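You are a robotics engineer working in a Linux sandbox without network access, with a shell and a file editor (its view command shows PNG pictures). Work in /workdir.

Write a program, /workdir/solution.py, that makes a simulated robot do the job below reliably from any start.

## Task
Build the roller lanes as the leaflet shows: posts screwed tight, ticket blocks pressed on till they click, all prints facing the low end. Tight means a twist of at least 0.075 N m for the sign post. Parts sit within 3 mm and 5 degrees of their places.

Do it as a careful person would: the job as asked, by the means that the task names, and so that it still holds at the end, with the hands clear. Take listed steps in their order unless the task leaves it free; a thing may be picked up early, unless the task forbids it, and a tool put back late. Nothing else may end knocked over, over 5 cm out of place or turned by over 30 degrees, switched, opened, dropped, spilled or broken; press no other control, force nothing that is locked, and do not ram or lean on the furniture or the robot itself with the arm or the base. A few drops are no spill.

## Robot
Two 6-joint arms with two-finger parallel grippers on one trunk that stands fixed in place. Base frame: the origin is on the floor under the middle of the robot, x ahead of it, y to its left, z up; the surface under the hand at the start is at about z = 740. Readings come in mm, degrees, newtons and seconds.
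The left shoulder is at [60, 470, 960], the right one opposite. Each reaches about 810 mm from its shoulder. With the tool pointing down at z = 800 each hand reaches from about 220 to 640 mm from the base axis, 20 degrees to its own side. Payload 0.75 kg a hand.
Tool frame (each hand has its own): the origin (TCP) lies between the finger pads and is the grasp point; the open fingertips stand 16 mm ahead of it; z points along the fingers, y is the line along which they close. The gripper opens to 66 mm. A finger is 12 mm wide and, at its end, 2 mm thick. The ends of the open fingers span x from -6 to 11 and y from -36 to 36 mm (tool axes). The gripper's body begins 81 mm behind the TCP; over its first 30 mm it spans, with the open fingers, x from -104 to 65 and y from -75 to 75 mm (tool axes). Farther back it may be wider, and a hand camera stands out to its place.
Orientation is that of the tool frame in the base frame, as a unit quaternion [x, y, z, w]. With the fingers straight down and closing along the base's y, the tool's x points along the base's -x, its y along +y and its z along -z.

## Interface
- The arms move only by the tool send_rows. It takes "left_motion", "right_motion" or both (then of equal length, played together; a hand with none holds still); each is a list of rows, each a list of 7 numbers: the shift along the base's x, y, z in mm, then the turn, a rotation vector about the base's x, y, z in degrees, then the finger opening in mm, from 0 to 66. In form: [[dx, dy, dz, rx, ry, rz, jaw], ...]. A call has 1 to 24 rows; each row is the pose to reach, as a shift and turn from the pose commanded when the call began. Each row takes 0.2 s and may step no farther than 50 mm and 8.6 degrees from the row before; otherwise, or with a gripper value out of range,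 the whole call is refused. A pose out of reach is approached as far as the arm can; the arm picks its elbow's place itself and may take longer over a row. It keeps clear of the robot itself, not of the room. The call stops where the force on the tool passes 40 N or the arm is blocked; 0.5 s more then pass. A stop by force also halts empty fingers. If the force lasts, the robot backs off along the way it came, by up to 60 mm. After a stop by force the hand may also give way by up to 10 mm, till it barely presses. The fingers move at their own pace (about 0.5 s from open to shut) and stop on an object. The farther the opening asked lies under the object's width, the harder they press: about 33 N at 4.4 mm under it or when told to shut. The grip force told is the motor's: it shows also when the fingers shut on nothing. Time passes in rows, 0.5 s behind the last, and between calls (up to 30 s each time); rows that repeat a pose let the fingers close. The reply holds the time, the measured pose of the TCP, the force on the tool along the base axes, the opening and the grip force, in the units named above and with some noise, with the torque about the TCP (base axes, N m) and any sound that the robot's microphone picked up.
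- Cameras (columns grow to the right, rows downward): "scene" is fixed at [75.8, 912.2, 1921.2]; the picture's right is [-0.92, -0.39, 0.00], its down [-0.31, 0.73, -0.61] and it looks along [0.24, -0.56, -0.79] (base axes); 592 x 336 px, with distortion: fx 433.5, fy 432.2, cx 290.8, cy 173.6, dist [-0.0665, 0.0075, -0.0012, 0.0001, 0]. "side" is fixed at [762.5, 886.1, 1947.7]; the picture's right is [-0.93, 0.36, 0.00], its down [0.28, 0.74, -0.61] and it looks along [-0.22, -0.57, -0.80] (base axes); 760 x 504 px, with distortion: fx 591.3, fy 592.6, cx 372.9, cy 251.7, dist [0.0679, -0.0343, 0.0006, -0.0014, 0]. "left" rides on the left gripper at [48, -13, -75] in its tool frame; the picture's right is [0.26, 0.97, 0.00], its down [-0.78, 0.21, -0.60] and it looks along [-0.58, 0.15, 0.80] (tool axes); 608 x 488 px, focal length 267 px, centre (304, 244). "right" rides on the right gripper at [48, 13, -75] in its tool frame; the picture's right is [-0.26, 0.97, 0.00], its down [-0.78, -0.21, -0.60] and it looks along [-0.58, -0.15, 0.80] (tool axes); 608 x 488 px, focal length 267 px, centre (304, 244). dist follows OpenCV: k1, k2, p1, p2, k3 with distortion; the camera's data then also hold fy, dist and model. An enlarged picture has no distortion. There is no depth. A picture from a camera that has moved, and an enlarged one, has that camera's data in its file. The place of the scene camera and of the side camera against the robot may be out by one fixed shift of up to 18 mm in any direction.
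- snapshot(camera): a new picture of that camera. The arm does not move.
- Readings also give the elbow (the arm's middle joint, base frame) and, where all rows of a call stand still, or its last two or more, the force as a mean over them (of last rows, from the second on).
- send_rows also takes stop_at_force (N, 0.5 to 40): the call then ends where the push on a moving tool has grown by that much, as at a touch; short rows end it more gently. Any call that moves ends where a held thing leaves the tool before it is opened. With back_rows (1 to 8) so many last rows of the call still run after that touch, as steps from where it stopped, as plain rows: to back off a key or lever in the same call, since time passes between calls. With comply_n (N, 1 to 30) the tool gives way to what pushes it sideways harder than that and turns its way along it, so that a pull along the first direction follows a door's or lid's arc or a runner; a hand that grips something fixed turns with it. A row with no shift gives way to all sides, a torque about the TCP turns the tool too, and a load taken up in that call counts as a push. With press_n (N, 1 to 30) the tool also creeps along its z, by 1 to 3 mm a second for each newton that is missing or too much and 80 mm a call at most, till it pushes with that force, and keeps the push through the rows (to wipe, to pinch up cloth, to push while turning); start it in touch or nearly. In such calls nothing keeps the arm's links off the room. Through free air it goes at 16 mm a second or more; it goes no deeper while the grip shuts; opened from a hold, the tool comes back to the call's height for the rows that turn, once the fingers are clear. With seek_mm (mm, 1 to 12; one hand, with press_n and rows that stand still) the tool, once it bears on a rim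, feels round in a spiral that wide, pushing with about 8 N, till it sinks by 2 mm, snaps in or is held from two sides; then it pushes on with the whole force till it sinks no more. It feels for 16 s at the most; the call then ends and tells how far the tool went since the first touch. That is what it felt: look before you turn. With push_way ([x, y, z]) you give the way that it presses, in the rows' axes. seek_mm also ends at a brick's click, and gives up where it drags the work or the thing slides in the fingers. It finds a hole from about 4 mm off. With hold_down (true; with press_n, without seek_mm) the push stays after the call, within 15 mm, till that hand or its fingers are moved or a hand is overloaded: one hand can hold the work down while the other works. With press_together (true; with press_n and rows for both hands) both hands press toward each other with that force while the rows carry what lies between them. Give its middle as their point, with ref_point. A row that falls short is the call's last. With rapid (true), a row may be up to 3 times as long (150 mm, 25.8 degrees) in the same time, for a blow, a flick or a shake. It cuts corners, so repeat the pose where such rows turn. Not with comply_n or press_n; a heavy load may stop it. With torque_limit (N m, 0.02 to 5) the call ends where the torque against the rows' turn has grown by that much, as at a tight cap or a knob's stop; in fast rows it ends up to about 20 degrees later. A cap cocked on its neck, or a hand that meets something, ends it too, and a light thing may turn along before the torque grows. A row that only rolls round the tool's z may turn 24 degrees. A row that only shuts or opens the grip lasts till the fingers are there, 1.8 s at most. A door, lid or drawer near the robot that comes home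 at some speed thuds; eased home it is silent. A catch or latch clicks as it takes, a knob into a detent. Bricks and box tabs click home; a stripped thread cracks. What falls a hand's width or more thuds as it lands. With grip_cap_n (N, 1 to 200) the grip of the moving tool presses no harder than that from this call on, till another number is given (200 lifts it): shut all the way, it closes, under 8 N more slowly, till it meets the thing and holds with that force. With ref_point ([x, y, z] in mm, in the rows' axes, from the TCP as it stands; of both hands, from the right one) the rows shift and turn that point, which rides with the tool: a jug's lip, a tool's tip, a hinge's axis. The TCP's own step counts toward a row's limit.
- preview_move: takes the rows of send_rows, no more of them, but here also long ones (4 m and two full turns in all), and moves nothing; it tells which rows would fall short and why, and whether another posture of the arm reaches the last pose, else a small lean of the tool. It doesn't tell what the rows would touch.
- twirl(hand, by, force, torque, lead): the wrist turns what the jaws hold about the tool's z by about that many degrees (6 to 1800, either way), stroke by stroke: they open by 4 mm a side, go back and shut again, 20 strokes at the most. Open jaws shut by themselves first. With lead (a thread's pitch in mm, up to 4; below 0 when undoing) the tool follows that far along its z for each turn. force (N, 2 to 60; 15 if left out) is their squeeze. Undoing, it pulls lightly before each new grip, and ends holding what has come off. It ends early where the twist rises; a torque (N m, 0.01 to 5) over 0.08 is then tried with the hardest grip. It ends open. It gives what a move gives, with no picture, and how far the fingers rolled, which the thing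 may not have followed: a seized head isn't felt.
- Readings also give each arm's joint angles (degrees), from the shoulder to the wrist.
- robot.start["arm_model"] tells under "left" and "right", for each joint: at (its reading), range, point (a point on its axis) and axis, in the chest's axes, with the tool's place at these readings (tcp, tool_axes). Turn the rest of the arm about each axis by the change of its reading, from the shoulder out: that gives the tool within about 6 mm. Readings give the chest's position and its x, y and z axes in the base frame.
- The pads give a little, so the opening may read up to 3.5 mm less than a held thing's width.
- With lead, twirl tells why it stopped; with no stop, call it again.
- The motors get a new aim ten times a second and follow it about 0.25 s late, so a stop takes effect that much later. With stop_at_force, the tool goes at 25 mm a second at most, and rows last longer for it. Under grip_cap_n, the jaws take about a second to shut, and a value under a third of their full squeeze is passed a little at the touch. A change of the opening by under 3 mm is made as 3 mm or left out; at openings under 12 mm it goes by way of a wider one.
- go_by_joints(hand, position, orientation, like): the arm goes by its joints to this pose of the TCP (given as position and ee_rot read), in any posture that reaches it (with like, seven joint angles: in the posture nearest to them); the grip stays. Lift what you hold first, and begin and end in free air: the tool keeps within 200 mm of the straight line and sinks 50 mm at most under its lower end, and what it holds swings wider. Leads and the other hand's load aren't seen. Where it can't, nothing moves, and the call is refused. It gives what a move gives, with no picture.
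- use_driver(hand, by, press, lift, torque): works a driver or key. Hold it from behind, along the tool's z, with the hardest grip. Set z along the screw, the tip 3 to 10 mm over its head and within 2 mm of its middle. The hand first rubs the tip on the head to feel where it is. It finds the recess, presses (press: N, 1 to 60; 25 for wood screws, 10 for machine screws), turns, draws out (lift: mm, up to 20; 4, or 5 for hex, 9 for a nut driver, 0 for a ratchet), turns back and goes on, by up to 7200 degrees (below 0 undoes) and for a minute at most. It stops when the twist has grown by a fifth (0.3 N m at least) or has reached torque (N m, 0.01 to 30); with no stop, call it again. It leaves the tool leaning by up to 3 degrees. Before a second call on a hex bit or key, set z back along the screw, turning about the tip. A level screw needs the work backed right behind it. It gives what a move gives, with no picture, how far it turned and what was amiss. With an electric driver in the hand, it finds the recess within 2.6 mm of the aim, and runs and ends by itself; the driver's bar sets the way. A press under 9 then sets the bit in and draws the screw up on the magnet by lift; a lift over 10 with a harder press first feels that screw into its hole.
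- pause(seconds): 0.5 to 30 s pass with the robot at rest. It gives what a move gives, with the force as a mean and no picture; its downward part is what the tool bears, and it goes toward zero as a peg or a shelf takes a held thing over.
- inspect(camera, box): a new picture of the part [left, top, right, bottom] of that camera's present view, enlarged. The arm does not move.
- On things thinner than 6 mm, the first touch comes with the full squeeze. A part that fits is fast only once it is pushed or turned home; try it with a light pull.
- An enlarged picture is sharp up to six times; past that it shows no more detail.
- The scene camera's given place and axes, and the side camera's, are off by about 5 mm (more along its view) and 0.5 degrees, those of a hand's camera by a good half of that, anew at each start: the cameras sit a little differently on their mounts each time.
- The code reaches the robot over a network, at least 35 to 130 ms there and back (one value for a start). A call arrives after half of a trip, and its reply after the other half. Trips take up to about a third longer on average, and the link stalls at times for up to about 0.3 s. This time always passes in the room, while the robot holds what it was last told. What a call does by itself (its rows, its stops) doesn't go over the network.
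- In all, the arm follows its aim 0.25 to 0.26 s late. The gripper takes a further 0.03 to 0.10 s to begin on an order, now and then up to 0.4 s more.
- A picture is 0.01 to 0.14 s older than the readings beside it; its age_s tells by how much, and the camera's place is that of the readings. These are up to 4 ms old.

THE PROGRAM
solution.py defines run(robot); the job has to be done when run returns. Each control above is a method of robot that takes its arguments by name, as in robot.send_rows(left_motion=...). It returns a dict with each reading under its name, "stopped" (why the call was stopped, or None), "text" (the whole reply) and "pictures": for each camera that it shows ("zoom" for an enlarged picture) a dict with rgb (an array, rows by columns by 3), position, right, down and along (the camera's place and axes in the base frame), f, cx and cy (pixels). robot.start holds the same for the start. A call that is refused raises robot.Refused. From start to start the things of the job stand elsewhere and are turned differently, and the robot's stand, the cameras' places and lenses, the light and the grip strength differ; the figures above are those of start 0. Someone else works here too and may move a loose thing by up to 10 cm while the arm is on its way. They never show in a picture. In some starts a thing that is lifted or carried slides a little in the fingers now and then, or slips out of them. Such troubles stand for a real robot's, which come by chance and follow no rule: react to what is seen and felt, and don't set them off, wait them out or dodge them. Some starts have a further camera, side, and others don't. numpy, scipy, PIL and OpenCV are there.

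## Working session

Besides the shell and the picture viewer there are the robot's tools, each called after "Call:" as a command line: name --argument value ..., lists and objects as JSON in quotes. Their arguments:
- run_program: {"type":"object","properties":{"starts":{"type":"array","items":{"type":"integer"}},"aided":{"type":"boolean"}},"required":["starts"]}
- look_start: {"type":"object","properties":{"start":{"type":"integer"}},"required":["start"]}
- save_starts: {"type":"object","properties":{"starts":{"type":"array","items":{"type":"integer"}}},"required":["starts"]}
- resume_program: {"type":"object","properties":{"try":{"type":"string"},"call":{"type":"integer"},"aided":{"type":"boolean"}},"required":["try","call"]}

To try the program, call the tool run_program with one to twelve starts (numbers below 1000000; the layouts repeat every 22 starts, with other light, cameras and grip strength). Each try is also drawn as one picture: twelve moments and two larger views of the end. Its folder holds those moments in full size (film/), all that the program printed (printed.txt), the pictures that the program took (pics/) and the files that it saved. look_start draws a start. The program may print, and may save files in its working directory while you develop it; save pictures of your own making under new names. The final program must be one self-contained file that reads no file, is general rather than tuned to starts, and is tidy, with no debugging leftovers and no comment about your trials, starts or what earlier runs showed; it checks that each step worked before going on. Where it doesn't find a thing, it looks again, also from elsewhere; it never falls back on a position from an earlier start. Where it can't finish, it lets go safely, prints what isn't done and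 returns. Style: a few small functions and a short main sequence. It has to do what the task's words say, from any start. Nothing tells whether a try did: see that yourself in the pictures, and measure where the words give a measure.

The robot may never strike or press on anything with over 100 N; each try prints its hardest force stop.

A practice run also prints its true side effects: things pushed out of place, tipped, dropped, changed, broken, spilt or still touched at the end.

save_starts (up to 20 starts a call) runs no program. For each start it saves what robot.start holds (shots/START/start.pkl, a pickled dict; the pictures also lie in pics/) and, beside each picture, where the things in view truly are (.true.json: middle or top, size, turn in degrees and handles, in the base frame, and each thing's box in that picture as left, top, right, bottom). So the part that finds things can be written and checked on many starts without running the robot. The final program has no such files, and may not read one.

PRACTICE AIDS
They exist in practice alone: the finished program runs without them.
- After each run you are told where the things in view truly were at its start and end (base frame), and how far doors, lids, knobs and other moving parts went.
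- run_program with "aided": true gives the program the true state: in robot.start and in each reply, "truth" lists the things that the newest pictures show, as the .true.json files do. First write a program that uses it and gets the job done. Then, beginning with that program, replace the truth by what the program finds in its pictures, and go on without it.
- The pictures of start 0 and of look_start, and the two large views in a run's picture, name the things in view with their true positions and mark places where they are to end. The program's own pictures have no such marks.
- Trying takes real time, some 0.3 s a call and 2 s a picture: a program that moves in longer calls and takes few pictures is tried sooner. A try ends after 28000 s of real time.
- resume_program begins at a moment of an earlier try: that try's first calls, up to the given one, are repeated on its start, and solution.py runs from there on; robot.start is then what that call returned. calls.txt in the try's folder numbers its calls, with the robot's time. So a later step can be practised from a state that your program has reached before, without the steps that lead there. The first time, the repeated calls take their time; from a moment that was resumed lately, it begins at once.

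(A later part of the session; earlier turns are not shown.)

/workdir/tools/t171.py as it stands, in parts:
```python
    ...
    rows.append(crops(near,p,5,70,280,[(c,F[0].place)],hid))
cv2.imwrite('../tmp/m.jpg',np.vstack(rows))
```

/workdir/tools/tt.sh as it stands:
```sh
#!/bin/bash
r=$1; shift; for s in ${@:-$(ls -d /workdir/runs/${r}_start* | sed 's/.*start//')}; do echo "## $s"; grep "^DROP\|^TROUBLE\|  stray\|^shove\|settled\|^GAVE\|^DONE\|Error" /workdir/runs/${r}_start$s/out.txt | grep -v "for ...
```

Call:
run_program --starts '[154,155,156,157,158,159,160,161]' --aided false

```text
start 154: the program ran to its end; ended at 2009 s after 1100 calls; force stops 0; side effects: none; picture: runs/053_start154/film.png
truly, at the start (base frame, mm): lane deck middle [496.0, 57.0, 756.0], turned 3.0 degrees; side rail middle [378.0, -150.0, 778.0], turned -82.0 degrees; side rail middle [384.0, -200.0, 778.0], turned -82.0 degrees; side rail middle [391.0, -249.0, 778.0], turned -82.0 degrees; roller middle [449.0, 361.0, 758.0], turned 100.0 degrees; roller middle [371.0, 379.0, 757.0], turned -94.0 degrees; roller middle [292.0, 271.0, 754.0], turned -159.0 degrees; roller middle [558.0, 278.0, 751.0], turned -99.0 degrees; roller middle [315.0, 132.0, 751.0], turned 27.0 degrees; roller middle [303.0, 34.0, 751.0], turned -51.0 degrees; roller middle [485.0, 506.0, 751.0], turned 159.0 degrees; roller middle [498.0, 278.0, 757.0], turned -90.0 degrees; front stop middle [318.0, -345.0, 774.0], turned -82.0 degrees; front stop middle [368.0, -338.0, 774.0], turned -82.0 degrees; header sign middle [720.0, -166.0, 765.0], turned 127.0 degrees; sign post middle [439.0, -304.0, 815.0], turned -82.0 degrees
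truly, at the end (base frame, mm): lane deck middle [467.0, 57.0, 756.0], turned 3.0 degrees; side rail middle [371.0, 53.0, 783.0], turned 3.0 degrees; side rail middle [467.0, 58.0, 783.0], turned 3.0 degrees; side rail middle [563.0, 62.0, 783.0], turned 3.0 degrees; roller middle [511.0, 143.0, 795.0], turned 3.0 degrees; roller middle [515.0, 96.0, 790.0], turned -177.0 degrees; roller middle [422.0, -5.0, 780.0], turned 3.0 degrees; roller middle [420.0, 43.0, 785.0], turned 3.0 degrees; roller middle [417.0, 139.0, 795.0], turned 3.0 degrees; roller middle [418.0, 91.0, 790.0], turned -177.0 degrees; roller middle [518.0, 0.0, 780.0], turned 3.0 degrees; roller middle [515.0, 48.0, 785.0], turned 3.0 degrees; front stop middle [424.0, -38.0, 797.0], turned 3.0 degrees; front stop middle [521.0, -34.0, 797.0], turned 3.0 degrees; header sign middle [461.0, 181.0, 886.0], turned 3.0 degrees; sign post middle [413.0, 181.0, 821.0], turned -133.0 degrees
DONE 0

start 155: the program ran to its end; ended at 1986 s after 1081 calls; force stops 0; side effects: none; picture: runs/053_start155/film.png
truly, at the start (base frame, mm): lane deck middle [420.0, -153.0, 756.0], turned 91.0 degrees; side rail middle [501.0, -361.0, 778.0], turned -110.0 degrees; side rail middle [484.0, -408.0, 778.0], turned -110.0 degrees; side rail middle [467.0, -455.0, 778.0], turned -110.0 degrees; roller middle [273.0, 90.0, 751.0], turned -88.0 degrees; roller middle [587.0, 121.0, 751.0], turned -64.0 degrees; roller middle [516.0, 252.0, 757.0], turned 95.0 degrees; roller middle [378.0, -6.0, 751.0], turned -2.0 degrees; roller middle [324.0, 295.0, 754.0], turned 82.0 degrees; roller middle [388.0, 148.0, 757.0], turned -54.0 degrees; roller middle [388.0, 299.0, 754.0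], turned 76.0 degrees; roller middle [498.0, 78.0, 757.0], turned -90.0 degrees; front stop middle [358.0, -506.0, 774.0], turned -110.0 degrees; front stop middle [405.0, -523.0, 774.0], turned -110.0 degrees; header sign middle [655.0, -512.0, 765.0], turned -92.0 degrees; sign post middle [484.0, -525.0, 815.0], turned -110.0 degrees
truly, at the end (base frame, mm): lane deck middle [420.0, -153.0, 756.0], turned 91.0 degrees; side rail middle [417.0, -57.0, 783.0], turned 91.0 degrees; side rail middle [420.0, -153.0, 783.0], turned 92.0 degrees; side rail middle [422.0, -249.0, 783.0], turned 91.0 degrees; roller middle [480.0, -198.0, 780.0], turned -88.0 degrees; roller middle [335.0, -108.0, 795.0], turned -89.0 degrees; roller middle [336.0, -202.0, 795.0], turned 91.0 degrees; roller middle [478.0, -102.0, 780.0], turned 92.0 degrees; roller middle [385.0, -201.0, 790.0], turned -89.0 degrees; roller middle [432.0, -200.0, 785.0], turned -89.0 degrees; roller middle [431.0, -106.0, 785.0], turned -88.0 degrees; roller middle [382.0, -107.0, 790.0], turned -89.0 degrees; front stop middle [512.0, -102.0, 797.0], turned 92.0 degrees; front stop middle [515.0, -200.0, 797.0], turned 91.0 degrees; header sign middle [295.0, -156.0, 886.0], turned 92.0 degrees; sign post middle [293.0, -108.0, 821.0], turned -12.0 degrees
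DONE 0

start 156: the program ran to its end; ended at 2079 s after 1158 calls; force stops 0; side effects: none; picture: runs/053_start156/film.png
truly, at the start (base frame, mm): lane deck middle [530.0, -9.0, 756.0], turned -89.0 degrees; side rail middle [502.0, -181.0, 778.0], turned -89.0 degrees; side rail middle [503.0, -231.0, 778.0], turned -89.0 degrees; side rail middle [504.0, -281.0, 778.0], turned -89.0 degrees; roller middle [392.0, 352.0, 757.0], turned -90.0 degrees; roller middle [528.0, 460.0, 751.0], turned 5.0 degrees; roller middle [496.0, 352.0, 757.0], turned -90.0 degrees; roller middle [590.0, 293.0, 755.0], turned -177.0 degrees; roller middle [330.0, 387.0, 751.0], turned 74.0 degrees; roller middle [441.0, 179.0, 757.0], turned -97.0 degrees; roller middle [532.0, 189.0, 758.0], turned -55.0 degrees; roller middle [672.0, 181.0, 751.0], turned 62.0 degrees; front stop middle [421.0, -368.0, 774.0], turned -89.0 degrees; front stop middle [471.0, -367.0, 774.0], turned -89.0 degrees; header sign middle [406.0, -500.0, 765.0], turned -23.0 degrees; sign post middle [545.0, -341.0, 815.0], turned -89.0 degrees
truly, at the end (base frame, mm): lane deck middle [416.0, -33.0, 756.0], turned -90.0 degrees; side rail middle [417.0, -129.0, 783.0], turned -90.0 degrees; side rail middle [417.0, -33.0, 783.0], turned -90.0 degrees; side rail middle [416.0, 64.0, 783.0], turned -90.0 degrees; roller middle [405.0, -82.0, 785.0], turned 90.0 degrees; roller middle [405.0, 14.0, 785.0], turned -89.0 degrees; roller middle [356.0, 14.0, 780.0], turned -89.0 degrees; roller middle [501.0, -82.0, 795.0], turned 89.0 degrees; roller middle [453.0, -82.0, 790.0], turned 90.0 degrees; roller middle [500.0, 16.0, 795.0], turned -89.0 degrees; roller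 middle [453.0, 15.0, 790.0], turned -89.0 degrees; roller middle [356.0, -83.0, 780.0], turned -90.0 degrees; front stop middle [323.0, -80.0, 797.0], turned -90.0 degrees; front stop middle [322.0, 17.0, 797.0], turned -89.0 degrees; header sign middle [540.0, -32.0, 886.0], turned -90.0 degrees; sign post middle [543.0, -80.0, 821.0], turned -136.0 degrees
DONE 1

start 157: the program ran to its end; ended at 1938 s after 1092 calls; force stops 0; side effects: none; picture: runs/053_start157/film.png
truly, at the start (base frame, mm): lane deck middle [527.0, 7.0, 756.0], turned -95.0 degrees; side rail middle [429.0, -197.0, 778.0], turned -88.0 degrees; side rail middle [431.0, -247.0, 778.0], turned -88.0 degrees; side rail middle [432.0, -297.0, 778.0], turned -88.0 degrees; roller middle [344.0, 241.0, 754.0], turned -153.0 degrees; roller middle [444.0, 352.0, 757.0], turned -90.0 degrees; roller middle [404.0, 443.0, 754.0], turned -89.0 degrees; roller middle [575.0, 187.0, 756.0], turned 175.0 degrees; roller middle [458.0, 273.0, 757.0], turned 8.0 degrees; roller middle [668.0, 289.0, 751.0], turned -135.0 degrees; roller middle [306.0, 348.0, 751.0], turned -54.0 degrees; roller middle [527.0, 479.0, 751.0], turned -29.0 degrees; front stop middle [350.0, -385.0, 774.0], turned -88.0 degrees; front stop middle [400.0, -383.0, 774.0], turned -88.0 degrees; header sign middle [662.0, -200.0, 765.0], turned -6.0 degrees; sign post middle [474.0, -356.0, 815.0], turned -88.0 degrees
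truly, at the end (base frame, mm): lane deck middle [434.0, -30.0, 756.0], turned -92.0 degrees; side rail middle [430.0, -126.0, 783.0], turned -92.0 degrees; side rail middle [438.0, 66.0, 783.0], turned -92.0 degrees; side rail middle [434.0, -30.0, 783.0], turned -93.0 degrees; roller middle [468.0, -79.0, 790.0], turned -92.0 degrees; roller middle [420.0, -78.0, 785.0], turned 88.0 degrees; roller middle [520.0, 14.0, 795.0], turned 88.0 degrees; roller middle [371.0, -76.0, 780.0], turned 88.0 degrees; roller middle [472.0, 16.0, 790.0], turned 88.0 degrees; roller middle [376.0, 20.0, 780.0], turned 87.0 degrees; roller middle [424.0, 18.0, 785.0], turned 87.0 degrees; roller middle [515.0, -82.0, 795.0], turned 88.0 degrees; front stop middle [338.0, -75.0, 797.0], turned -93.0 degrees; front stop middle [342.0, 23.0, 797.0], turned 88.0 degrees; header sign middle [558.0, -35.0, 886.0], turned -92.0 degrees; sign post middle [558.0, -83.0, 821.0], turned 28.0 degrees
DONE 0

start 158: the program ran to its end; ended at 1980 s after 1081 calls; force stops 0; side effects: none; picture: runs/053_start158/film.png
truly, at the start (base frame, mm): lane deck middle [403.0, 80.0, 756.0], turned -88.0 degrees; side rail middle [430.0, -131.0, 778.0], turned -82.0 degrees; side rail middle [437.0, -181.0, 778.0], turned -82.0 degrees; side rail middle [443.0, -231.0, 778.0], turned -82.0 degrees; roller middle [273.0, 265.0, 751.0], turned 97.0 degrees; roller middle [386.0, 461.0, 757.0], turned -88.0 degrees; roller middle [298.0, 499.0, 755.0], turned 36.0 degrees; roller middle [614.0, 309.0, 751.0], turned 95.0 degrees; roller middle [337.0, 335.0, 757.0], turned -88.0 degrees; roller middle [389.0, 337.0, 757.0], turned -88.0 degrees; roller middle [505.0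, 227.0, 751.0], turned -179.0 degrees; roller middle [434.0, 605.0, 751.0], turned -134.0 degrees; front stop middle [371.0, -326.0, 774.0], turned -82.0 degrees; front stop middle [420.0, -320.0, 774.0], turned -82.0 degrees; header sign middle [695.0, -75.0, 765.0], turned 17.0 degrees; sign post middle [491.0, -285.0, 815.0], turned -82.0 degrees
truly, at the end (base frame, mm): lane deck middle [404.0, 78.0, 756.0], turned -89.0 degrees; side rail middle [402.0, 174.0, 783.0], turned -89.0 degrees; side rail middle [403.0, 77.0, 783.0], turned -89.0 degrees; side rail middle [405.0, -19.0, 783.0], turned -89.0 degrees; roller middle [390.0, 125.0, 785.0], turned -89.0 degrees; roller middle [488.0, 31.0, 795.0], turned -89.0 degrees; roller middle [343.0, 124.0, 780.0], turned -89.0 degrees; roller middle [392.0, 28.0, 785.0], turned 90.0 degrees; roller middle [486.0, 127.0, 795.0], turned -89.0 degrees; roller middle [441.0, 30.0, 790.0], turned 91.0 degrees; roller middle [344.0, 29.0, 780.0], turned -90.0 degrees; roller middle [439.0, 125.0, 790.0], turned -89.0 degrees; front stop middle [309.0, 126.0, 797.0], turned 91.0 degrees; front stop middle [310.0, 28.0, 797.0], turned -89.0 degrees; header sign middle [527.0, 79.0, 886.0], turned -89.0 degrees; sign post middle [529.0, 128.0, 821.0], turned -82.0 degrees
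DONE 0

start 159: the program ran to its end; ended at 2413 s after 1251 calls; force stops 1, the hardest at 40 N; side effects: none; picture: runs/053_start159/film.png
truly, at the start (base frame, mm): lane deck middle [503.0, 1.0, 756.0], turned 89.0 degrees; side rail middle [578.0, -180.0, 778.0], turned -106.0 degrees; side rail middle [564.0, -228.0, 778.0], turned -106.0 degrees; side rail middle [550.0, -276.0, 778.0], turned -106.0 degrees; roller middle [316.0, 353.0, 751.0], turned -113.0 degrees; roller middle [372.0, 495.0, 751.0], turned 23.0 degrees; roller middle [561.0, 459.0, 751.0], turned -51.0 degrees; roller middle [539.0, 335.0, 757.0], turned -90.0 degrees; roller middle [382.0, 211.0, 757.0], turned -90.0 degrees; roller middle [318.0, -95.0, 751.0], turned 111.0 degrees; roller middle [486.0, 211.0, 757.0], turned -90.0 degrees; roller middle [538.0, 211.0, 757.0], turned -90.0 degrees; front stop middle [444.0, -334.0, 774.0], turned -106.0 degrees; front stop middle [492.0, -348.0, 774.0], turned -106.0 degrees; header sign middle [538.0, -495.0, 765.0], turned -173.0 degrees; sign post middle [571.0, -345.0, 815.0], turned -106.0 degrees
truly, at the end (base frame, mm): lane deck middle [414.0, 11.0, 756.0], turned 91.0 degrees; side rail middle [411.0, 107.0, 783.0], turned 91.0 degrees; side rail middle [413.0, 12.0, 783.0], turned 91.0 degrees; side rail middle [415.0, -85.0, 783.0], turned 91.0 degrees; roller middle [379.0, -38.0, 790.0], turned 92.0 degrees; roller middle [425.0, 60.0, 785.0], turned -89.0 degrees; roller middle [427.0, -37.0, 785.0], turned -88.0 degrees; roller middle [328.0, 58.0, 795.0], turned 91.0 degrees; roller middle [377.0, 58.0, 790.0], turned 91.0 degrees; roller middle [475.0, -35.0, 780.0], turned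 -89.0 degrees; roller middle [472.0, 60.0, 780.0], turned -89.0 degrees; roller middle [330.0, -39.0, 795.0], turned -89.0 degrees; front stop middle [506.0, 60.0, 797.0], turned -89.0 degrees; front stop middle [508.0, -36.0, 797.0], turned 91.0 degrees; header sign middle [289.0, 9.0, 886.0], turned 91.0 degrees; sign post middle [287.0, 57.0, 821.0], turned -56.0 degrees
DONE 3

start 160: the program ran to its end; ended at 1895 s after 1052 calls; force stops 0; side effects: none; picture: runs/053_start160/film.png
truly, at the start (base frame, mm): lane deck middle [460.0, -11.0, 756.0], turned -85.0 degrees; side rail middle [473.0, -235.0, 778.0], turned -83.0 degrees; side rail middle [479.0, -285.0, 778.0], turned -83.0 degrees; side rail middle [486.0, -335.0, 778.0], turned -83.0 degrees; roller middle [324.0, 462.0, 751.0], turned 58.0 degrees; roller middle [444.0, 352.0, 757.0], turned -90.0 degrees; roller middle [496.0, 352.0, 757.0], turned -90.0 degrees; roller middle [630.0, 189.0, 751.0], turned 101.0 degrees; roller middle [331.0, 202.0, 751.0], turned 34.0 degrees; roller middle [319.0, 315.0, 751.0], turned 132.0 degrees; roller middle [496.0, 228.0, 757.0], turned -90.0 degrees; roller middle [620.0, 288.0, 751.0], turned -143.0 degrees; front stop middle [412.0, -430.0, 774.0], turned -83.0 degrees; front stop middle [462.0, -423.0, 774.0], turned -83.0 degrees; header sign middle [707.0, -177.0, 765.0], turned 123.0 degrees; sign post middle [533.0, -389.0, 815.0], turned -83.0 degrees
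truly, at the end (base frame, mm): lane deck middle [463.0, -11.0, 756.0], turned -85.0 degrees; side rail middle [454.0, 84.0, 783.0], turned -85.0 degrees; side rail middle [462.0, -12.0, 783.0], turned -85.0 degrees; side rail middle [471.0, -107.0, 783.0], turned -85.0 degrees; roller middle [455.0, -62.0, 785.0], turned 95.0 degrees; roller middle [494.0, 38.0, 790.0], turned -85.0 degrees; roller middle [503.0, -58.0, 790.0], turned -85.0 degrees; roller middle [398.0, 30.0, 780.0], turned 95.0 degrees; roller middle [542.0, 43.0, 795.0], turned 95.0 degrees; roller middle [447.0, 34.0, 785.0], turned -85.0 degrees; roller middle [550.0, -53.0, 795.0], turned -85.0 degrees; roller middle [406.0, -66.0, 780.0], turned 95.0 degrees; front stop middle [365.0, 30.0, 797.0], turned -85.0 degrees; front stop middle [373.0, -69.0, 797.0], turned -85.0 degrees; header sign middle [586.0, -2.0, 886.0], turned -85.0 degrees; sign post middle [584.0, 47.0, 821.0], turned -115.0 degrees
DONE 0

start 161: the program ran to its end; ended at 1965 s after 1047 calls; force stops 0; side effects: none; picture: runs/053_start161/film.png
truly, at the start (base frame, mm): lane deck middle [421.0, -57.0, 756.0], turned -89.0 degrees; side rail middle [380.0, -264.0, 778.0], turned -97.0 degrees; side rail middle [374.0, -314.0, 778.0], turned -97.0 degrees; side rail middle [368.0, -364.0, 778.0], turned -97.0 degrees; roller middle [482.0, 399.0, 754.0], turned -118.0 degrees; roller middle [555.0, 123.0, 754.0], turned 141.0 degrees; roller middle [299.0, 96.0, 751.0], turned 5.0 degrees; roller middle [459.0, 271.0, 757.0], turned 89.0 degrees; roller middle [354.0, 180.0, 757.0], turned -90.0 degrees; roller middle [574.0, 428.0, 751.0], turned -99.0 degrees; roller middle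 [280.0, 187.0, 751.0], turned -95.0 degrees; roller middle [655.0, -91.0, 751.0], turned -43.0 degrees; front stop middle [274.0, -438.0, 774.0], turned -97.0 degrees; front stop middle [323.0, -444.0, 774.0], turned -97.0 degrees; header sign middle [602.0, -309.0, 765.0], turned 126.0 degrees; sign post middle [401.0, -428.0, 815.0], turned -97.0 degrees
truly, at the end (base frame, mm): lane deck middle [422.0, -56.0, 756.0], turned -89.0 degrees; side rail middle [419.0, 40.0, 783.0], turned -89.0 degrees; side rail middle [422.0, -56.0, 783.0], turned -89.0 degrees; side rail middle [424.0, -152.0, 783.0], turned -88.0 degrees; roller middle [457.0, -8.0, 790.0], turned -88.0 degrees; roller middle [411.0, -105.0, 785.0], turned 91.0 degrees; roller middle [504.0, -6.0, 795.0], turned -89.0 degrees; roller middle [408.0, -10.0, 785.0], turned -89.0 degrees; roller middle [363.0, -107.0, 780.0], turned 91.0 degrees; roller middle [458.0, -104.0, 790.0], turned 91.0 degrees; roller middle [361.0, -11.0, 780.0], turned 92.0 degrees; roller middle [507.0, -102.0, 795.0], turned -89.0 degrees; front stop middle [327.0, -10.0, 797.0], turned 92.0 degrees; front stop middle [329.0, -108.0, 797.0], turned -89.0 degrees; header sign middle [545.0, -53.0, 886.0], turned -89.0 degrees; sign post middle [547.0, -5.0, 821.0], turned 32.0 degrees
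DONE 0
```

```bash
cd /workdir/tools; ./tt.sh 053; grep -h "^TROUBLE" ../runs/053_start*/out.txt | sed 's/.*\[(/[(/' | cut -c1-260; cat > fin.py <<'E'
"""the last check pictures of each try of a run, cut to the unit"""
from lr import *
import re
run=int(sys.argv[1]); ims=[]
for d in sorted(glob.glob('/workdir/runs/%03d_start*'%run)):
    im=cv2.imread(sorted(glob.glob(d+'/film/*'))[-1]); hsv=cv2.cvtColor(im,cv2.COLOR_BGR2HSV)
    m=((abs(hsv[...,0].astype(int)-29)<5)&(hsv[...,1]>150)&(hsv[...,2]>120)).astype(np.float32); dk=(hsv[...,2]<80).astype(np.float32)
    y,x=np.unravel_index((cv2.blur(m,(9,9))*cv2.blur(dk,(41,41))).argmax(),m.shape); k=3*592/im.shape[1]
    c=cv2.warpAffine(im,np.array([[k,0,190-k*x],[0,k,170-k*y]]),(380,340),flags=cv2.INTER_CUBIC); cv2.putText(c,d.split('start')[-1],(4,18),0,.6,(0,0,255),2); ims.append(c)
ims+=[ims[0]*0]*(-len(ims)%4)
cv2.imwrite('../tmp/m.jpg',np.vstack([np.hstack(ims[i:i+4]) for i in range(0,len(ims),4)]))
E
python3 fin.py 53
```

```text
## 154
DONE troubles 0|
## 155
 settled [0.12 0.54 1.21] 23|DONE troubles 0|
## 156
T the left arm was stopped: stopped in row 7 (left hand): the held thing left the tool| settled [ 0.11 0.86 -0.22] 23|DONE troubles 1|
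## 157
DONE troubles 0|
## 158
DONE troubles 0|
## 159
T the left arm was stopped: stopped in row 11 (left hand): the held thing left the tool|T the yellow block lay badly |T the yellow block can't be set down in this grip |DONE troubles 3|
## 160
DONE troubles 0|
## 161
 settled [-1.62 0.06 -0.55] 23|DONE troubles 0|
[('build', 2320), ('install', 2015), ('insert', 1818), ('go', 1399), ('travel', 1301), ('swing', 406), ('follow', 385), ('send', 365), ('heed', 360)]
[('build', 2320), ('install', 2015), ('insert', 1818), ('go', 1399), ('travel', 1301), ('swing', 406), ('follow', 385), ('send', 365), ('heed', 360)]
[('build', 2320), ('install', 2012)]
[('build', 2320), ('install', 2015), ('ready', 1987)]
```

View /workdir/tmp/m.jpg

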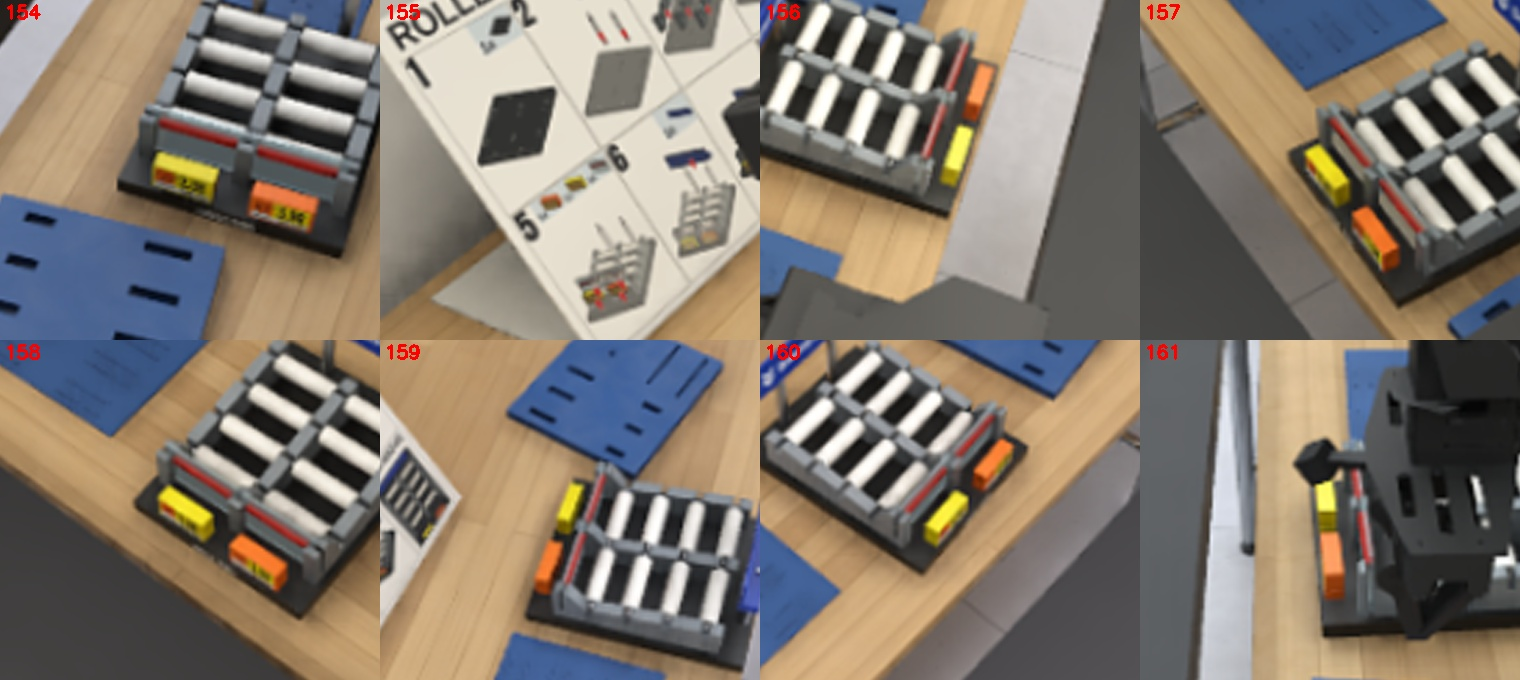

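```bash
cd /workdir/tools; grep -n -B9 -A4 "passed its limit" ../runs/053_start159/out.txt | cut -c1-200 | head -30; echo; grep -n "^plan yellow\|TROUBLE\|hand over\|^insert\|held yellow" ../runs/053_start159/out.txt | sed -n '/plan yellow/,$p' | cut -c1-140 | head -30; n=$(ls ../runs/053_start155/s[0-9]*.jpg | tail -1); cp $n ../tmp/m.jpg; for s in 154 155 156 157 158 159 160 161; do echo -n "$s:$(grep -c '^    <.*snap' ../runs/053_start$s/out.txt) "; done
```

```text
517-    [s107]
518-  over [-0.41  0.11 -0.78] [-0.05  0.06  0.04]
519-    stage 11.0 [ 0.21  0.66 -1.52] [-0.1 -0.5  2.8]
520-    stage 4.0 [ 1.04  0.68 -0.33] [-1.3 -1.4  2.7]
521-    stage -3.0 [ 0.36 -0.51 -2.77] [3.4 2.7 4. ]
522-  lowered [ 0.49 -0.89  1.14] F [-10.4  -7.6  14.1] M [-0.16, -0.04, -0.17] w 17.0 33.1  
523-  press 9 [ 0.36 -0.91  1.56] F [ 4.2  2.8 19.9] M [-0.52, 0.3, 0.03] w 17.0 32.8  
524-  press 12 [ 0.27 -0.78  1.56] F [10.5  6.7 21.2] M [-0.32, 0.39, 0.11] w 17.0 32.8  
525-  press 15 [ 0.18 -0.83  1.58] F [17.4 12.4 26.7] M [-0.71, 0.61, 0.15] w 17.0 33.2  
526:    <965> heard: snap | stops so far: 1, the hardest at 40 N | stopped in row 4 (right hand): the force on the tool passed its limit at 40 N (the readings are from after the stop); the commanded p
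527-    <966> stops so far: 1, the hardest at 40 N
528-    <967> stops so far: 1, the hardest at 40 N
529-    <968> stops so far: 1, the hardest at 40 N
530-    <969> stops so far: 1, the hardest at 40 N

435:plan yellow block [640.12 200.4  748.72] 4.3 left [0 0] [-24.11   9.48  16.    89.    15.69  15.69]
441:hand over inf 1.1890201390538593 [430.    15.   985.   147.98  -0.    23.33] [  12.85    0.     31.44   -0.   -170.     -0.  ]
442:  held yellow block 0.98 117 [-0.19 -0.57  0.7  -0.6   1.39 -0.03]
449:insert right 0.2
450:  held yellow block 1.00 89 [ 1.25  0.19  0.77  0.32 -5.48  0.28]
456:TROUBLE the yellow block lay badly [('build', 2320), ('install', 2012)]
471:plan yellow block [ 340.48 -228.35  753.65] 5.5 right [  0 -20] [  2.83   0.    29.68 173.87  -0.    46.59]
477:  held yellow block 0.92 84 [ 3.15  1.48 -5.91 -0.16 -1.69 -0.39]
479:insert right 2.2
480:  held yellow block 0.82 268 [-0.52  0.33 -0.21  0.29  5.98  0.34]
484:  held yellow block 1.00 106 [-0.6   0.19  1.02  0.3  -2.63  0.16]
490:TROUBLE the yellow block can't be set down in this grip [('build', 2320), ('install', 2015), ('ready', 1987)]
505:plan yellow block [ 339.03 -269.86  754.41] 4.8 right [-15  -8] [  2.83   0.    29.68 173.87  -0.    46.59]
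511:  held yellow block 1.00 109 [ 2.11  0.02  0.8  -0.59 -4.47  1.56]
513:insert right 4.0
514:  held yellow block 0.88 307 [-0.25  0.02 -0.97 -0.6   5.19  1.95]
558:hand over inf 4.901098682962083 [480.    15.   985.   111.35  64.29 -33.47] [ 23.68   0.    17.83   0.   -60.     0.  ]
578:hand over inf 2.40937759043447 [ 480.    -15.    985.    -86.85 -103.51  -53.88] [ -11.83    0.     29.68   -0.   -150.     -0.  ]
597:insert left 1.5
648:insert right 0.9
750:hand over inf 3.02444998457566 [ 430.    -15.    985.    -98.54 -117.44  -37.03] [-27.68   0.    48.46 179.32  -0.    15.69]
769:insert left 0.5
802:insert left 0.6
900:insert right 0.4
154:2 155:2 156:2 157:2 158:2 159:2 160:2 161:2 
```

View /workdir/tmp/m.jpg

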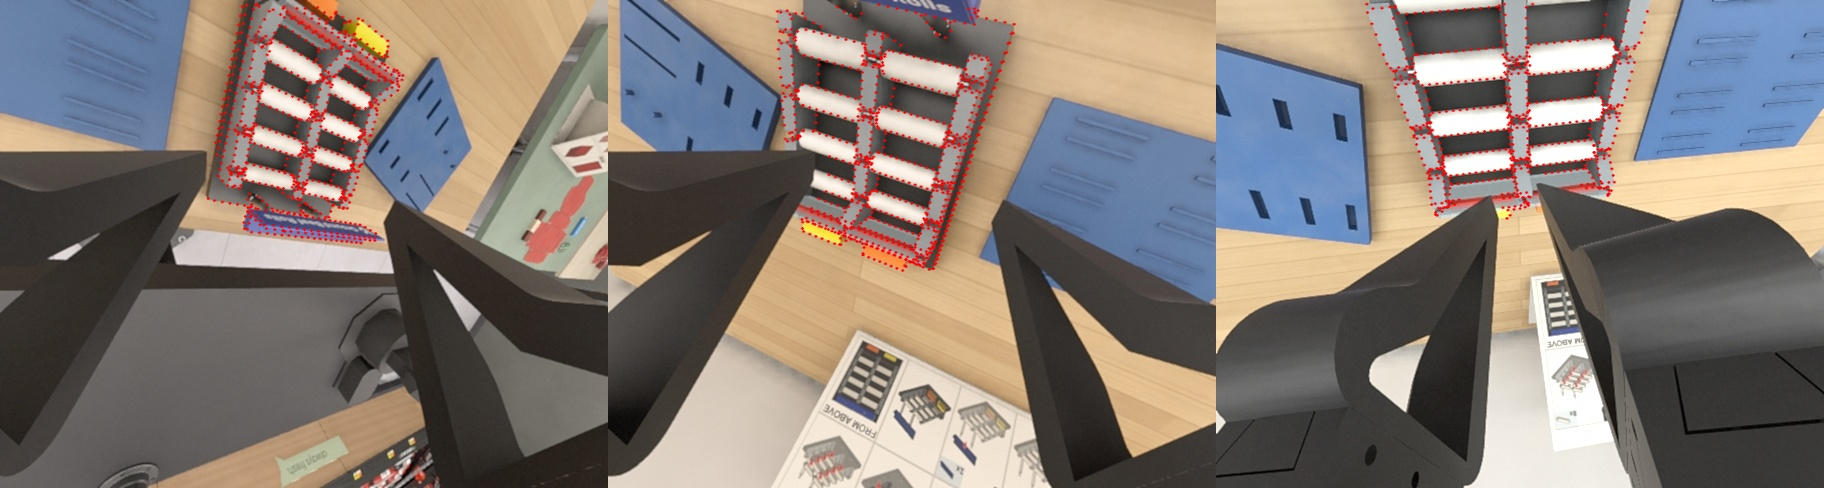

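```bash
cd /workdir; cp -r src bak/src_r53; rm -rf runs/04[0-8]_start*/pics; df -h . | tail -1
```

```text
/dev/vda        252G   27G   55G  33% /
```

Call:
run_program --starts '[162,163,164,165,166,167,168,169]' --aided false

```text
start 162: the program ran to its end; ended at 2161 s after 1167 calls; force stops 0; side effects: none; picture: runs/054_start162/film.png
truly, at the start (base frame, mm): lane deck middle [490.0, -27.0, 756.0], turned -88.0 degrees; side rail middle [449.0, -223.0, 778.0], turned -84.0 degrees; side rail middle [454.0, -273.0, 778.0], turned -84.0 degrees; side rail middle [459.0, -323.0, 778.0], turned -84.0 degrees; roller middle [314.0, 381.0, 751.0], turned -80.0 degrees; roller middle [481.0, 335.0, 757.0], turned -94.0 degrees; roller middle [533.0, 332.0, 757.0], turned -94.0 degrees; roller middle [585.0, 328.0, 757.0], turned -94.0 degrees; roller middle [519.0, 477.0, 751.0], turned 18.0 degrees; roller middle [420.0, 161.0, 757.0], turned -86.0 degrees; roller middle [526.0, 208.0, 757.0], turned -94.0 degrees; roller middle [577.0, 205.0, 757.0], turned -94.0 degrees; front stop middle [382.0, -415.0, 774.0], turned -84.0 degrees; front stop middle [432.0, -411.0, 774.0], turned -84.0 degrees; header sign middle [710.0, -266.0, 765.0], turned -22.0 degrees; sign post middle [504.0, -378.0, 815.0], turned -84.0 degrees
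truly, at the end (base frame, mm): lane deck middle [419.0, -56.0, 756.0], turned -89.0 degrees; side rail middle [417.0, 40.0, 783.0], turned -89.0 degrees; side rail middle [419.0, -56.0, 783.0], turned -89.0 degrees; side rail middle [421.0, -152.0, 783.0], turned -89.0 degrees; roller middle [502.0, -7.0, 795.0], turned 91.0 degrees; roller middle [407.0, -104.0, 785.0], turned 91.0 degrees; roller middle [457.0, -104.0, 790.0], turned -89.0 degrees; roller middle [357.0, -10.0, 780.0], turned -89.0 degrees; roller middle [359.0, -104.0, 780.0], turned 91.0 degrees; roller middle [453.0, -8.0, 790.0], turned 91.0 degrees; roller middle [406.0, -10.0, 785.0], turned -89.0 degrees; roller middle [504.0, -102.0, 795.0], turned -89.0 degrees; front stop middle [324.0, -11.0, 797.0], turned 91.0 degrees; front stop middle [326.0, -107.0, 797.0], turned 91.0 degrees; header sign middle [543.0, -52.0, 886.0], turned -89.0 degrees; sign post middle [544.0, -5.0, 821.0], turned -136.0 degrees
DONE 1

start 163: the program ran to its end; ended at 2612 s after 1381 calls; force stops 0; side effects: none; picture: runs/054_start163/film.png
truly, at the start (base frame, mm): lane deck middle [438.0, 48.0, 756.0], turned -90.0 degrees; side rail middle [445.0, -136.0, 778.0], turned -90.0 degrees; side rail middle [445.0, -186.0, 778.0], turned -90.0 degrees; side rail middle [445.0, -236.0, 778.0], turned -90.0 degrees; roller middle [313.0, 392.0, 751.0], turned -107.0 degrees; roller middle [424.0, 542.0, 754.0], turned 100.0 degrees; roller middle [563.0, 232.0, 751.0], turned 95.0 degrees; roller middle [475.0, 335.0, 757.0], turned 84.0 degrees; roller middle [264.0, 229.0, 751.0], turned -95.0 degrees; roller middle [373.0, 273.0, 757.0], turned 65.0 degrees; roller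 middle [522.0, 476.0, 757.0], turned 176.0 degrees; roller middle [623.0, 258.0, 751.0], turned -112.0 degrees; front stop middle [361.0, -321.0, 774.0], turned -90.0 degrees; front stop middle [411.0, -321.0, 774.0], turned -90.0 degrees; header sign middle [692.0, -92.0, 765.0], turned 143.0 degrees; sign post middle [486.0, -296.0, 815.0], turned -90.0 degrees
truly, at the end (base frame, mm): lane deck middle [411.0, 55.0, 756.0], turned -88.0 degrees; side rail middle [408.0, 152.0, 783.0], turned -88.0 degrees; side rail middle [410.0, 55.0, 783.0], turned -88.0 degrees; side rail middle [414.0, -41.0, 783.0], turned -88.0 degrees; roller middle [350.0, 102.0, 780.0], turned -88.0 degrees; roller middle [445.0, 106.0, 790.0], turned 91.0 degrees; roller middle [401.0, 6.0, 785.0], turned 92.0 degrees; roller middle [397.0, 103.0, 785.0], turned 92.0 degrees; roller middle [496.0, 8.0, 795.0], turned -88.0 degrees; roller middle [449.0, 7.0, 790.0], turned -88.0 degrees; roller middle [493.0, 107.0, 795.0], turned 91.0 degrees; roller middle [352.0, 4.0, 780.0], turned 92.0 degrees; front stop middle [315.0, 102.0, 797.0], turned 92.0 degrees; front stop middle [319.0, 4.0, 797.0], turned -88.0 degrees; header sign middle [534.0, 59.0, 886.0], turned -89.0 degrees; sign post middle [535.0, 107.0, 821.0], turned 148.0 degrees
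DONE 2

start 164: the program ran to its end; ended at 2133 s after 1166 calls; force stops 0; side effects: none; picture: runs/054_start164/film.png
truly, at the start (base frame, mm): lane deck middle [531.0, 40.0, 756.0], turned -86.0 degrees; side rail middle [440.0, -174.0, 778.0], turned -85.0 degrees; side rail middle [444.0, -224.0, 778.0], turned -85.0 degrees; side rail middle [448.0, -274.0, 778.0], turned -85.0 degrees; roller middle [324.0, 463.0, 751.0], turned 62.0 degrees; roller middle [411.0, 196.0, 751.0], turned -1.0 degrees; roller middle [496.0, 402.0, 757.0], turned -90.0 degrees; roller middle [400.0, 481.0, 755.0], turned -103.0 degrees; roller middle [581.0, 532.0, 751.0], turned -20.0 degrees; roller middle [323.0, 19.0, 751.0], turned -80.0 degrees; roller middle [624.0, 370.0, 751.0], turned 175.0 degrees; roller middle [548.0, 278.0, 757.0], turned -90.0 degrees; front stop middle [370.0, -366.0, 774.0], turned -85.0 degrees; front stop middle [420.0, -362.0, 774.0], turned -85.0 degrees; header sign middle [655.0, -403.0, 765.0], turned 90.0 degrees; sign post middle [493.0, -331.0, 815.0], turned -85.0 degrees
truly, at the end (base frame, mm): lane deck middle [437.0, 71.0, 756.0], turned -86.0 degrees; side rail middle [430.0, 167.0, 783.0], turned -86.0 degrees; side rail middle [437.0, 71.0, 783.0], turned -87.0 degrees; side rail middle [443.0, -25.0, 783.0], turned -86.0 degrees; roller middle [470.0, 120.0, 790.0], turned 94.0 degrees; roller middle [428.0, 21.0, 785.0], turned 93.0 degrees; roller middle [381.0, 19.0, 780.0], turned 93.0 degrees; roller middle [518.0, 123.0, 795.0], turned 94.0 degrees; roller middle [524.0, 27.0, 795.0], turned -86.0 degrees; roller middle [422.0, 117.0, 785.0], turned 94.0 degrees; roller middle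 [476.0, 24.0, 790.0], turned 93.0 degrees; roller middle [374.0, 115.0, 780.0], turned 94.0 degrees; front stop middle [340.0, 114.0, 797.0], turned 94.0 degrees; front stop middle [346.0, 17.0, 797.0], turned 94.0 degrees; header sign middle [561.0, 78.0, 886.0], turned -87.0 degrees; sign post middle [560.0, 127.0, 821.0], turned 27.0 degrees
DONE 0

start 165: the program ran to its end; ended at 2218 s after 1189 calls; force stops 0; side effects: none; picture: runs/054_start165/film.png
truly, at the start (base frame, mm): lane deck middle [521.0, 101.0, 756.0], turned -1.0 degrees; side rail middle [522.0, -103.0, 778.0], turned -103.0 degrees; side rail middle [511.0, -152.0, 778.0], turned -103.0 degrees; side rail middle [499.0, -201.0, 778.0], turned -103.0 degrees; roller middle [339.0, 515.0, 754.0], turned 170.0 degrees; roller middle [320.0, 372.0, 751.0], turned 95.0 degrees; roller middle [482.0, 552.0, 751.0], turned -19.0 degrees; roller middle [548.0, 452.0, 757.0], turned -90.0 degrees; roller middle [360.0, 143.0, 751.0], turned 84.0 degrees; roller middle [444.0, 328.0, 757.0], turned -90.0 degrees; roller middle [637.0, 549.0, 751.0], turned 154.0 degrees; roller middle [667.0, 279.0, 751.0], turned -94.0 degrees; front stop middle [397.0, -264.0, 774.0], turned -103.0 degrees; front stop middle [446.0, -275.0, 774.0], turned -103.0 degrees; header sign middle [326.0, -271.0, 765.0], turned -93.0 degrees; sign post middle [524.0, -268.0, 815.0], turned -103.0 degrees
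truly, at the end (base frame, mm): lane deck middle [455.0, 101.0, 756.0], turned -2.0 degrees; side rail middle [359.0, 105.0, 783.0], turned -2.0 degrees; side rail middle [455.0, 102.0, 783.0], turned -2.0 degrees; side rail middle [551.0, 98.0, 783.0], turned -2.0 degrees; roller middle [409.0, 187.0, 795.0], turned 178.0 degrees; roller middle [502.0, 88.0, 785.0], turned -2.0 degrees; roller middle [506.0, 183.0, 795.0], turned 178.0 degrees; roller middle [407.0, 139.0, 790.0], turned -2.0 degrees; roller middle [501.0, 40.0, 780.0], turned -2.0 degrees; roller middle [406.0, 91.0, 785.0], turned -2.0 degrees; roller middle [504.0, 135.0, 790.0], turned 178.0 degrees; roller middle [407.0, 43.0, 780.0], turned -2.0 degrees; front stop middle [404.0, 10.0, 797.0], turned -2.0 degrees; front stop middle [501.0, 6.0, 797.0], turned -2.0 degrees; header sign middle [460.0, 225.0, 886.0], turned -2.0 degrees; sign post middle [411.0, 229.0, 821.0], turned 143.0 degrees
DONE 1

start 166: the program ran to its end; ended at 2886 s after 1475 calls; force stops 0; side effects: lanes ticket on the floor; picture: runs/054_start166/film.png
truly, at the start (base frame, mm): lane deck middle [579.0, 37.0, 756.0], turned -81.0 degrees; side rail middle [539.0, -160.0, 778.0], turned -93.0 degrees; side rail middle [536.0, -210.0, 778.0], turned -93.0 degrees; side rail middle [534.0, -260.0, 778.0], turned -93.0 degrees; roller middle [519.0, 287.0, 757.0], turned -99.0 degrees; roller middle [501.0, 470.0, 756.0], turned -103.0 degrees; roller middle [546.0, 402.0, 757.0], turned -90.0 degrees; roller middle [648.0, 512.0, 751.0], turned -36.0 degrees; roller middle [372.0, 363.0, 751.0], turned 134.0 degrees; roller middle [445.0, 222.0, 757.0], turned 21.0 degrees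; roller middle [733.0, 235.0, 751.0], turned -93.0 degrees; roller middle [598.0, 278.0, 757.0], turned -90.0 degrees; front stop middle [444.0, -341.0, 774.0], turned -93.0 degrees; front stop middle [494.0, -343.0, 774.0], turned -93.0 degrees; header sign middle [759.0, -295.0, 765.0], turned 88.0 degrees; sign post middle [570.0, -322.0, 815.0], turned -93.0 degrees
truly, at the end (base frame, mm): lane deck middle [474.0, 69.0, 756.0], turned -83.0 degrees; side rail middle [461.0, 164.0, 784.0], turned -83.0 degrees; side rail middle [473.0, 69.0, 783.0], turned -82.0 degrees; side rail middle [486.0, -27.0, 784.0], turned -83.0 degrees; roller middle [503.0, 120.0, 790.0], turned -83.0 degrees; roller middle [408.0, 108.0, 780.0], turned -83.0 degrees; roller middle [551.0, 127.0, 795.0], turned 97.0 degrees; roller middle [563.0, 30.0, 795.0], turned -82.0 degrees; roller middle [516.0, 25.0, 790.0], turned -82.0 degrees; roller middle [455.0, 115.0, 785.0], turned -83.0 degrees; roller middle [421.0, 12.0, 780.0], turned -82.0 degrees; roller middle [468.0, 19.0, 785.0], turned -83.0 degrees; front stop middle [444.0, -341.0, 774.0], turned -93.0 degrees; front stop middle [494.0, -343.0, 774.0], turned -93.0 degrees; header sign middle [518.0, -535.0, 765.0], turned -92.0 degrees; sign post middle [593.0, 132.0, 821.0], turned 19.0 degrees
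Not done: set yellow block, set orange block, set stop, set stop, set header
GAVE UP

start 167: the program ran to its end; ended at 1727 s after 915 calls; force stops 0; side effects: none; picture: runs/054_start167/film.png
truly, at the start (base frame, mm): lane deck middle [423.0, -63.0, 756.0], turned -98.0 degrees; side rail middle [430.0, -260.0, 778.0], turned -94.0 degrees; side rail middle [427.0, -310.0, 778.0], turned -94.0 degrees; side rail middle [424.0, -360.0, 778.0], turned -94.0 degrees; roller middle [331.0, 391.0, 754.0], turned 119.0 degrees; roller middle [421.0, 185.0, 757.0], turned 93.0 degrees; roller middle [539.0, 151.0, 751.0], turned -102.0 degrees; roller middle [498.0, 302.0, 757.0], turned -90.0 degrees; roller middle [364.0, 142.0, 757.0], turned -88.0 degrees; roller middle [477.0, 436.0, 751.0], turned 6.0 degrees; roller middle [616.0, 132.0, 751.0], turned 54.0 degrees; roller middle [465.0, 134.0, 757.0], turned -92.0 degrees; front stop middle [334.0, -439.0, 774.0], turned -94.0 degrees; front stop middle [384.0, -442.0, 774.0], turned -94.0 degrees; header sign middle [680.0, -157.0, 765.0], turned -121.0 degrees; sign post middle [460.0, -422.0, 815.0], turned -94.0 degrees
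truly, at the end (base frame, mm): lane deck middle [422.0, -64.0, 756.0], turned -98.0 degrees; side rail middle [409.0, -159.0, 783.0], turned -98.0 degrees; side rail middle [422.0, -64.0, 783.0], turned -98.0 degrees; side rail middle [435.0, 32.0, 783.0], turned -98.0 degrees; roller middle [404.0, -110.0, 785.0], turned -98.0 degrees; roller middle [452.0, -117.0, 790.0], turned -98.0 degrees; roller middle [369.0, -10.0, 780.0], turned -98.0 degrees; roller middle [465.0, -23.0, 790.0], turned -98.0 degrees; roller middle [499.0, -122.0, 795.0], turned 82.0 degrees; roller middle [416.0, -15.0, 785.0], turned 82.0 degrees; roller middle [357.0, -105.0, 780.0], turned -98.0 degrees; roller middle [512.0, -28.0, 795.0], turned -98.0 degrees; front stop middle [322.0, -98.0, 797.0], turned -98.0 degrees; front stop middle [336.0, -2.0, 797.0], turned -98.0 degrees; header sign middle [545.0, -80.0, 886.0], turned -98.0 degrees; sign post middle [541.0, -129.0, 821.0], turned 127.0 degrees
DONE 0

start 168: the program ran to its end; ended at 2111 s after 1116 calls; force stops 0; side effects: none; picture: runs/054_start168/film.png
truly, at the start (base frame, mm): lane deck middle [466.0, 0.0, 756.0], turned -96.0 degrees; side rail middle [392.0, -221.0, 778.0], turned -63.0 degrees; side rail middle [415.0, -266.0, 778.0], turned -63.0 degrees; side rail middle [438.0, -310.0, 778.0], turned -63.0 degrees; roller middle [328.0, 395.0, 757.0], turned -94.0 degrees; roller middle [399.0, 336.0, 757.0], turned -89.0 degrees; roller middle [277.0, 187.0, 751.0], turned -120.0 degrees; roller middle [536.0, 284.0, 756.0], turned 22.0 degrees; roller middle [642.0, 371.0, 751.0], turned 9.0 degrees; roller middle [401.0, 212.0, 757.0], turned -89.0 degrees; roller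 middle [453.0, 213.0, 757.0], turned -89.0 degrees; roller middle [505.0, 214.0, 757.0], turned -89.0 degrees; front stop middle [401.0, -425.0, 774.0], turned -63.0 degrees; front stop middle [445.0, -402.0, 774.0], turned -63.0 degrees; header sign middle [685.0, -115.0, 765.0], turned -110.0 degrees; sign post middle [501.0, -346.0, 815.0], turned -63.0 degrees
truly, at the end (base frame, mm): lane deck middle [466.0, -1.0, 756.0], turned -97.0 degrees; side rail middle [454.0, -97.0, 783.0], turned -97.0 degrees; side rail middle [477.0, 94.0, 783.0], turned -97.0 degrees; side rail middle [466.0, -2.0, 783.0], turned -97.0 degrees; roller middle [412.0, 52.0, 780.0], turned 83.0 degrees; roller middle [448.0, -50.0, 785.0], turned 83.0 degrees; roller middle [543.0, -60.0, 795.0], turned -97.0 degrees; roller middle [401.0, -44.0, 780.0], turned 83.0 degrees; roller middle [555.0, 36.0, 795.0], turned -97.0 degrees; roller middle [460.0, 46.0, 785.0], turned 83.0 degrees; roller middle [496.0, -54.0, 790.0], turned -97.0 degrees; roller middle [507.0, 41.0, 790.0], turned -97.0 degrees; front stop middle [367.0, -38.0, 797.0], turned 83.0 degrees; front stop middle [378.0, 57.0, 797.0], turned -97.0 degrees; header sign middle [588.0, -16.0, 886.0], turned -97.0 degrees; sign post middle [585.0, -64.0, 821.0], turned 38.0 degrees
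DONE 1

start 169: the program ran to its end; ended at 2158 s after 1114 calls; force stops 0; side effects: none; picture: runs/054_start169/film.png
truly, at the start (base frame, mm): lane deck middle [512.0, -65.0, 756.0], turned -91.0 degrees; side rail middle [411.0, -252.0, 778.0], turned -93.0 degrees; side rail middle [409.0, -301.0, 778.0], turned -93.0 degrees; side rail middle [407.0, -351.0, 778.0], turned -93.0 degrees; roller middle [661.0, 333.0, 751.0], turned -179.0 degrees; roller middle [324.0, 254.0, 751.0], turned -173.0 degrees; roller middle [335.0, 340.0, 751.0], turned 111.0 degrees; roller middle [548.0, 302.0, 757.0], turned -90.0 degrees; roller middle [432.0, 132.0, 757.0], turned -171.0 degrees; roller middle [320.0, 95.0, 751.0], turned -103.0 degrees; roller middle [417.0, 376.0, 755.0], turned -87.0 degrees; roller middle [651.0, 165.0, 751.0], turned -117.0 degrees; front stop middle [318.0, -432.0, 774.0], turned -93.0 degrees; front stop middle [368.0, -435.0, 774.0], turned -93.0 degrees; header sign middle [606.0, -402.0, 765.0], turned 115.0 degrees; sign post middle [444.0, -413.0, 815.0], turned -93.0 degrees
truly, at the end (base frame, mm): lane deck middle [441.0, -95.0, 756.0], turned -91.0 degrees; side rail middle [439.0, -191.0, 783.0], turned -91.0 degrees; side rail middle [441.0, -95.0, 783.0], turned -91.0 degrees; side rail middle [443.0, 1.0, 783.0], turned -91.0 degrees; roller middle [478.0, -48.0, 790.0], turned 89.0 degrees; roller middle [526.0, -49.0, 795.0], turned -91.0 degrees; roller middle [428.0, -142.0, 785.0], turned 89.0 degrees; roller middle [430.0, -48.0, 785.0], turned -91.0 degrees; roller middle [382.0, -48.0, 780.0], turned 89.0 degrees; roller middle [524.0, -144.0, 795.0], turned 89.0 degrees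; roller middle [476.0, -142.0, 790.0], turned -91.0 degrees; roller middle [380.0, -142.0, 780.0], turned -91.0 degrees; front stop middle [346.0, -141.0, 797.0], turned -91.0 degrees; front stop middle [348.0, -44.0, 797.0], turned -91.0 degrees; header sign middle [564.0, -97.0, 886.0], turned -91.0 degrees; sign post middle [566.0, -146.0, 821.0], turned 177.0 degrees
DONE 1
```

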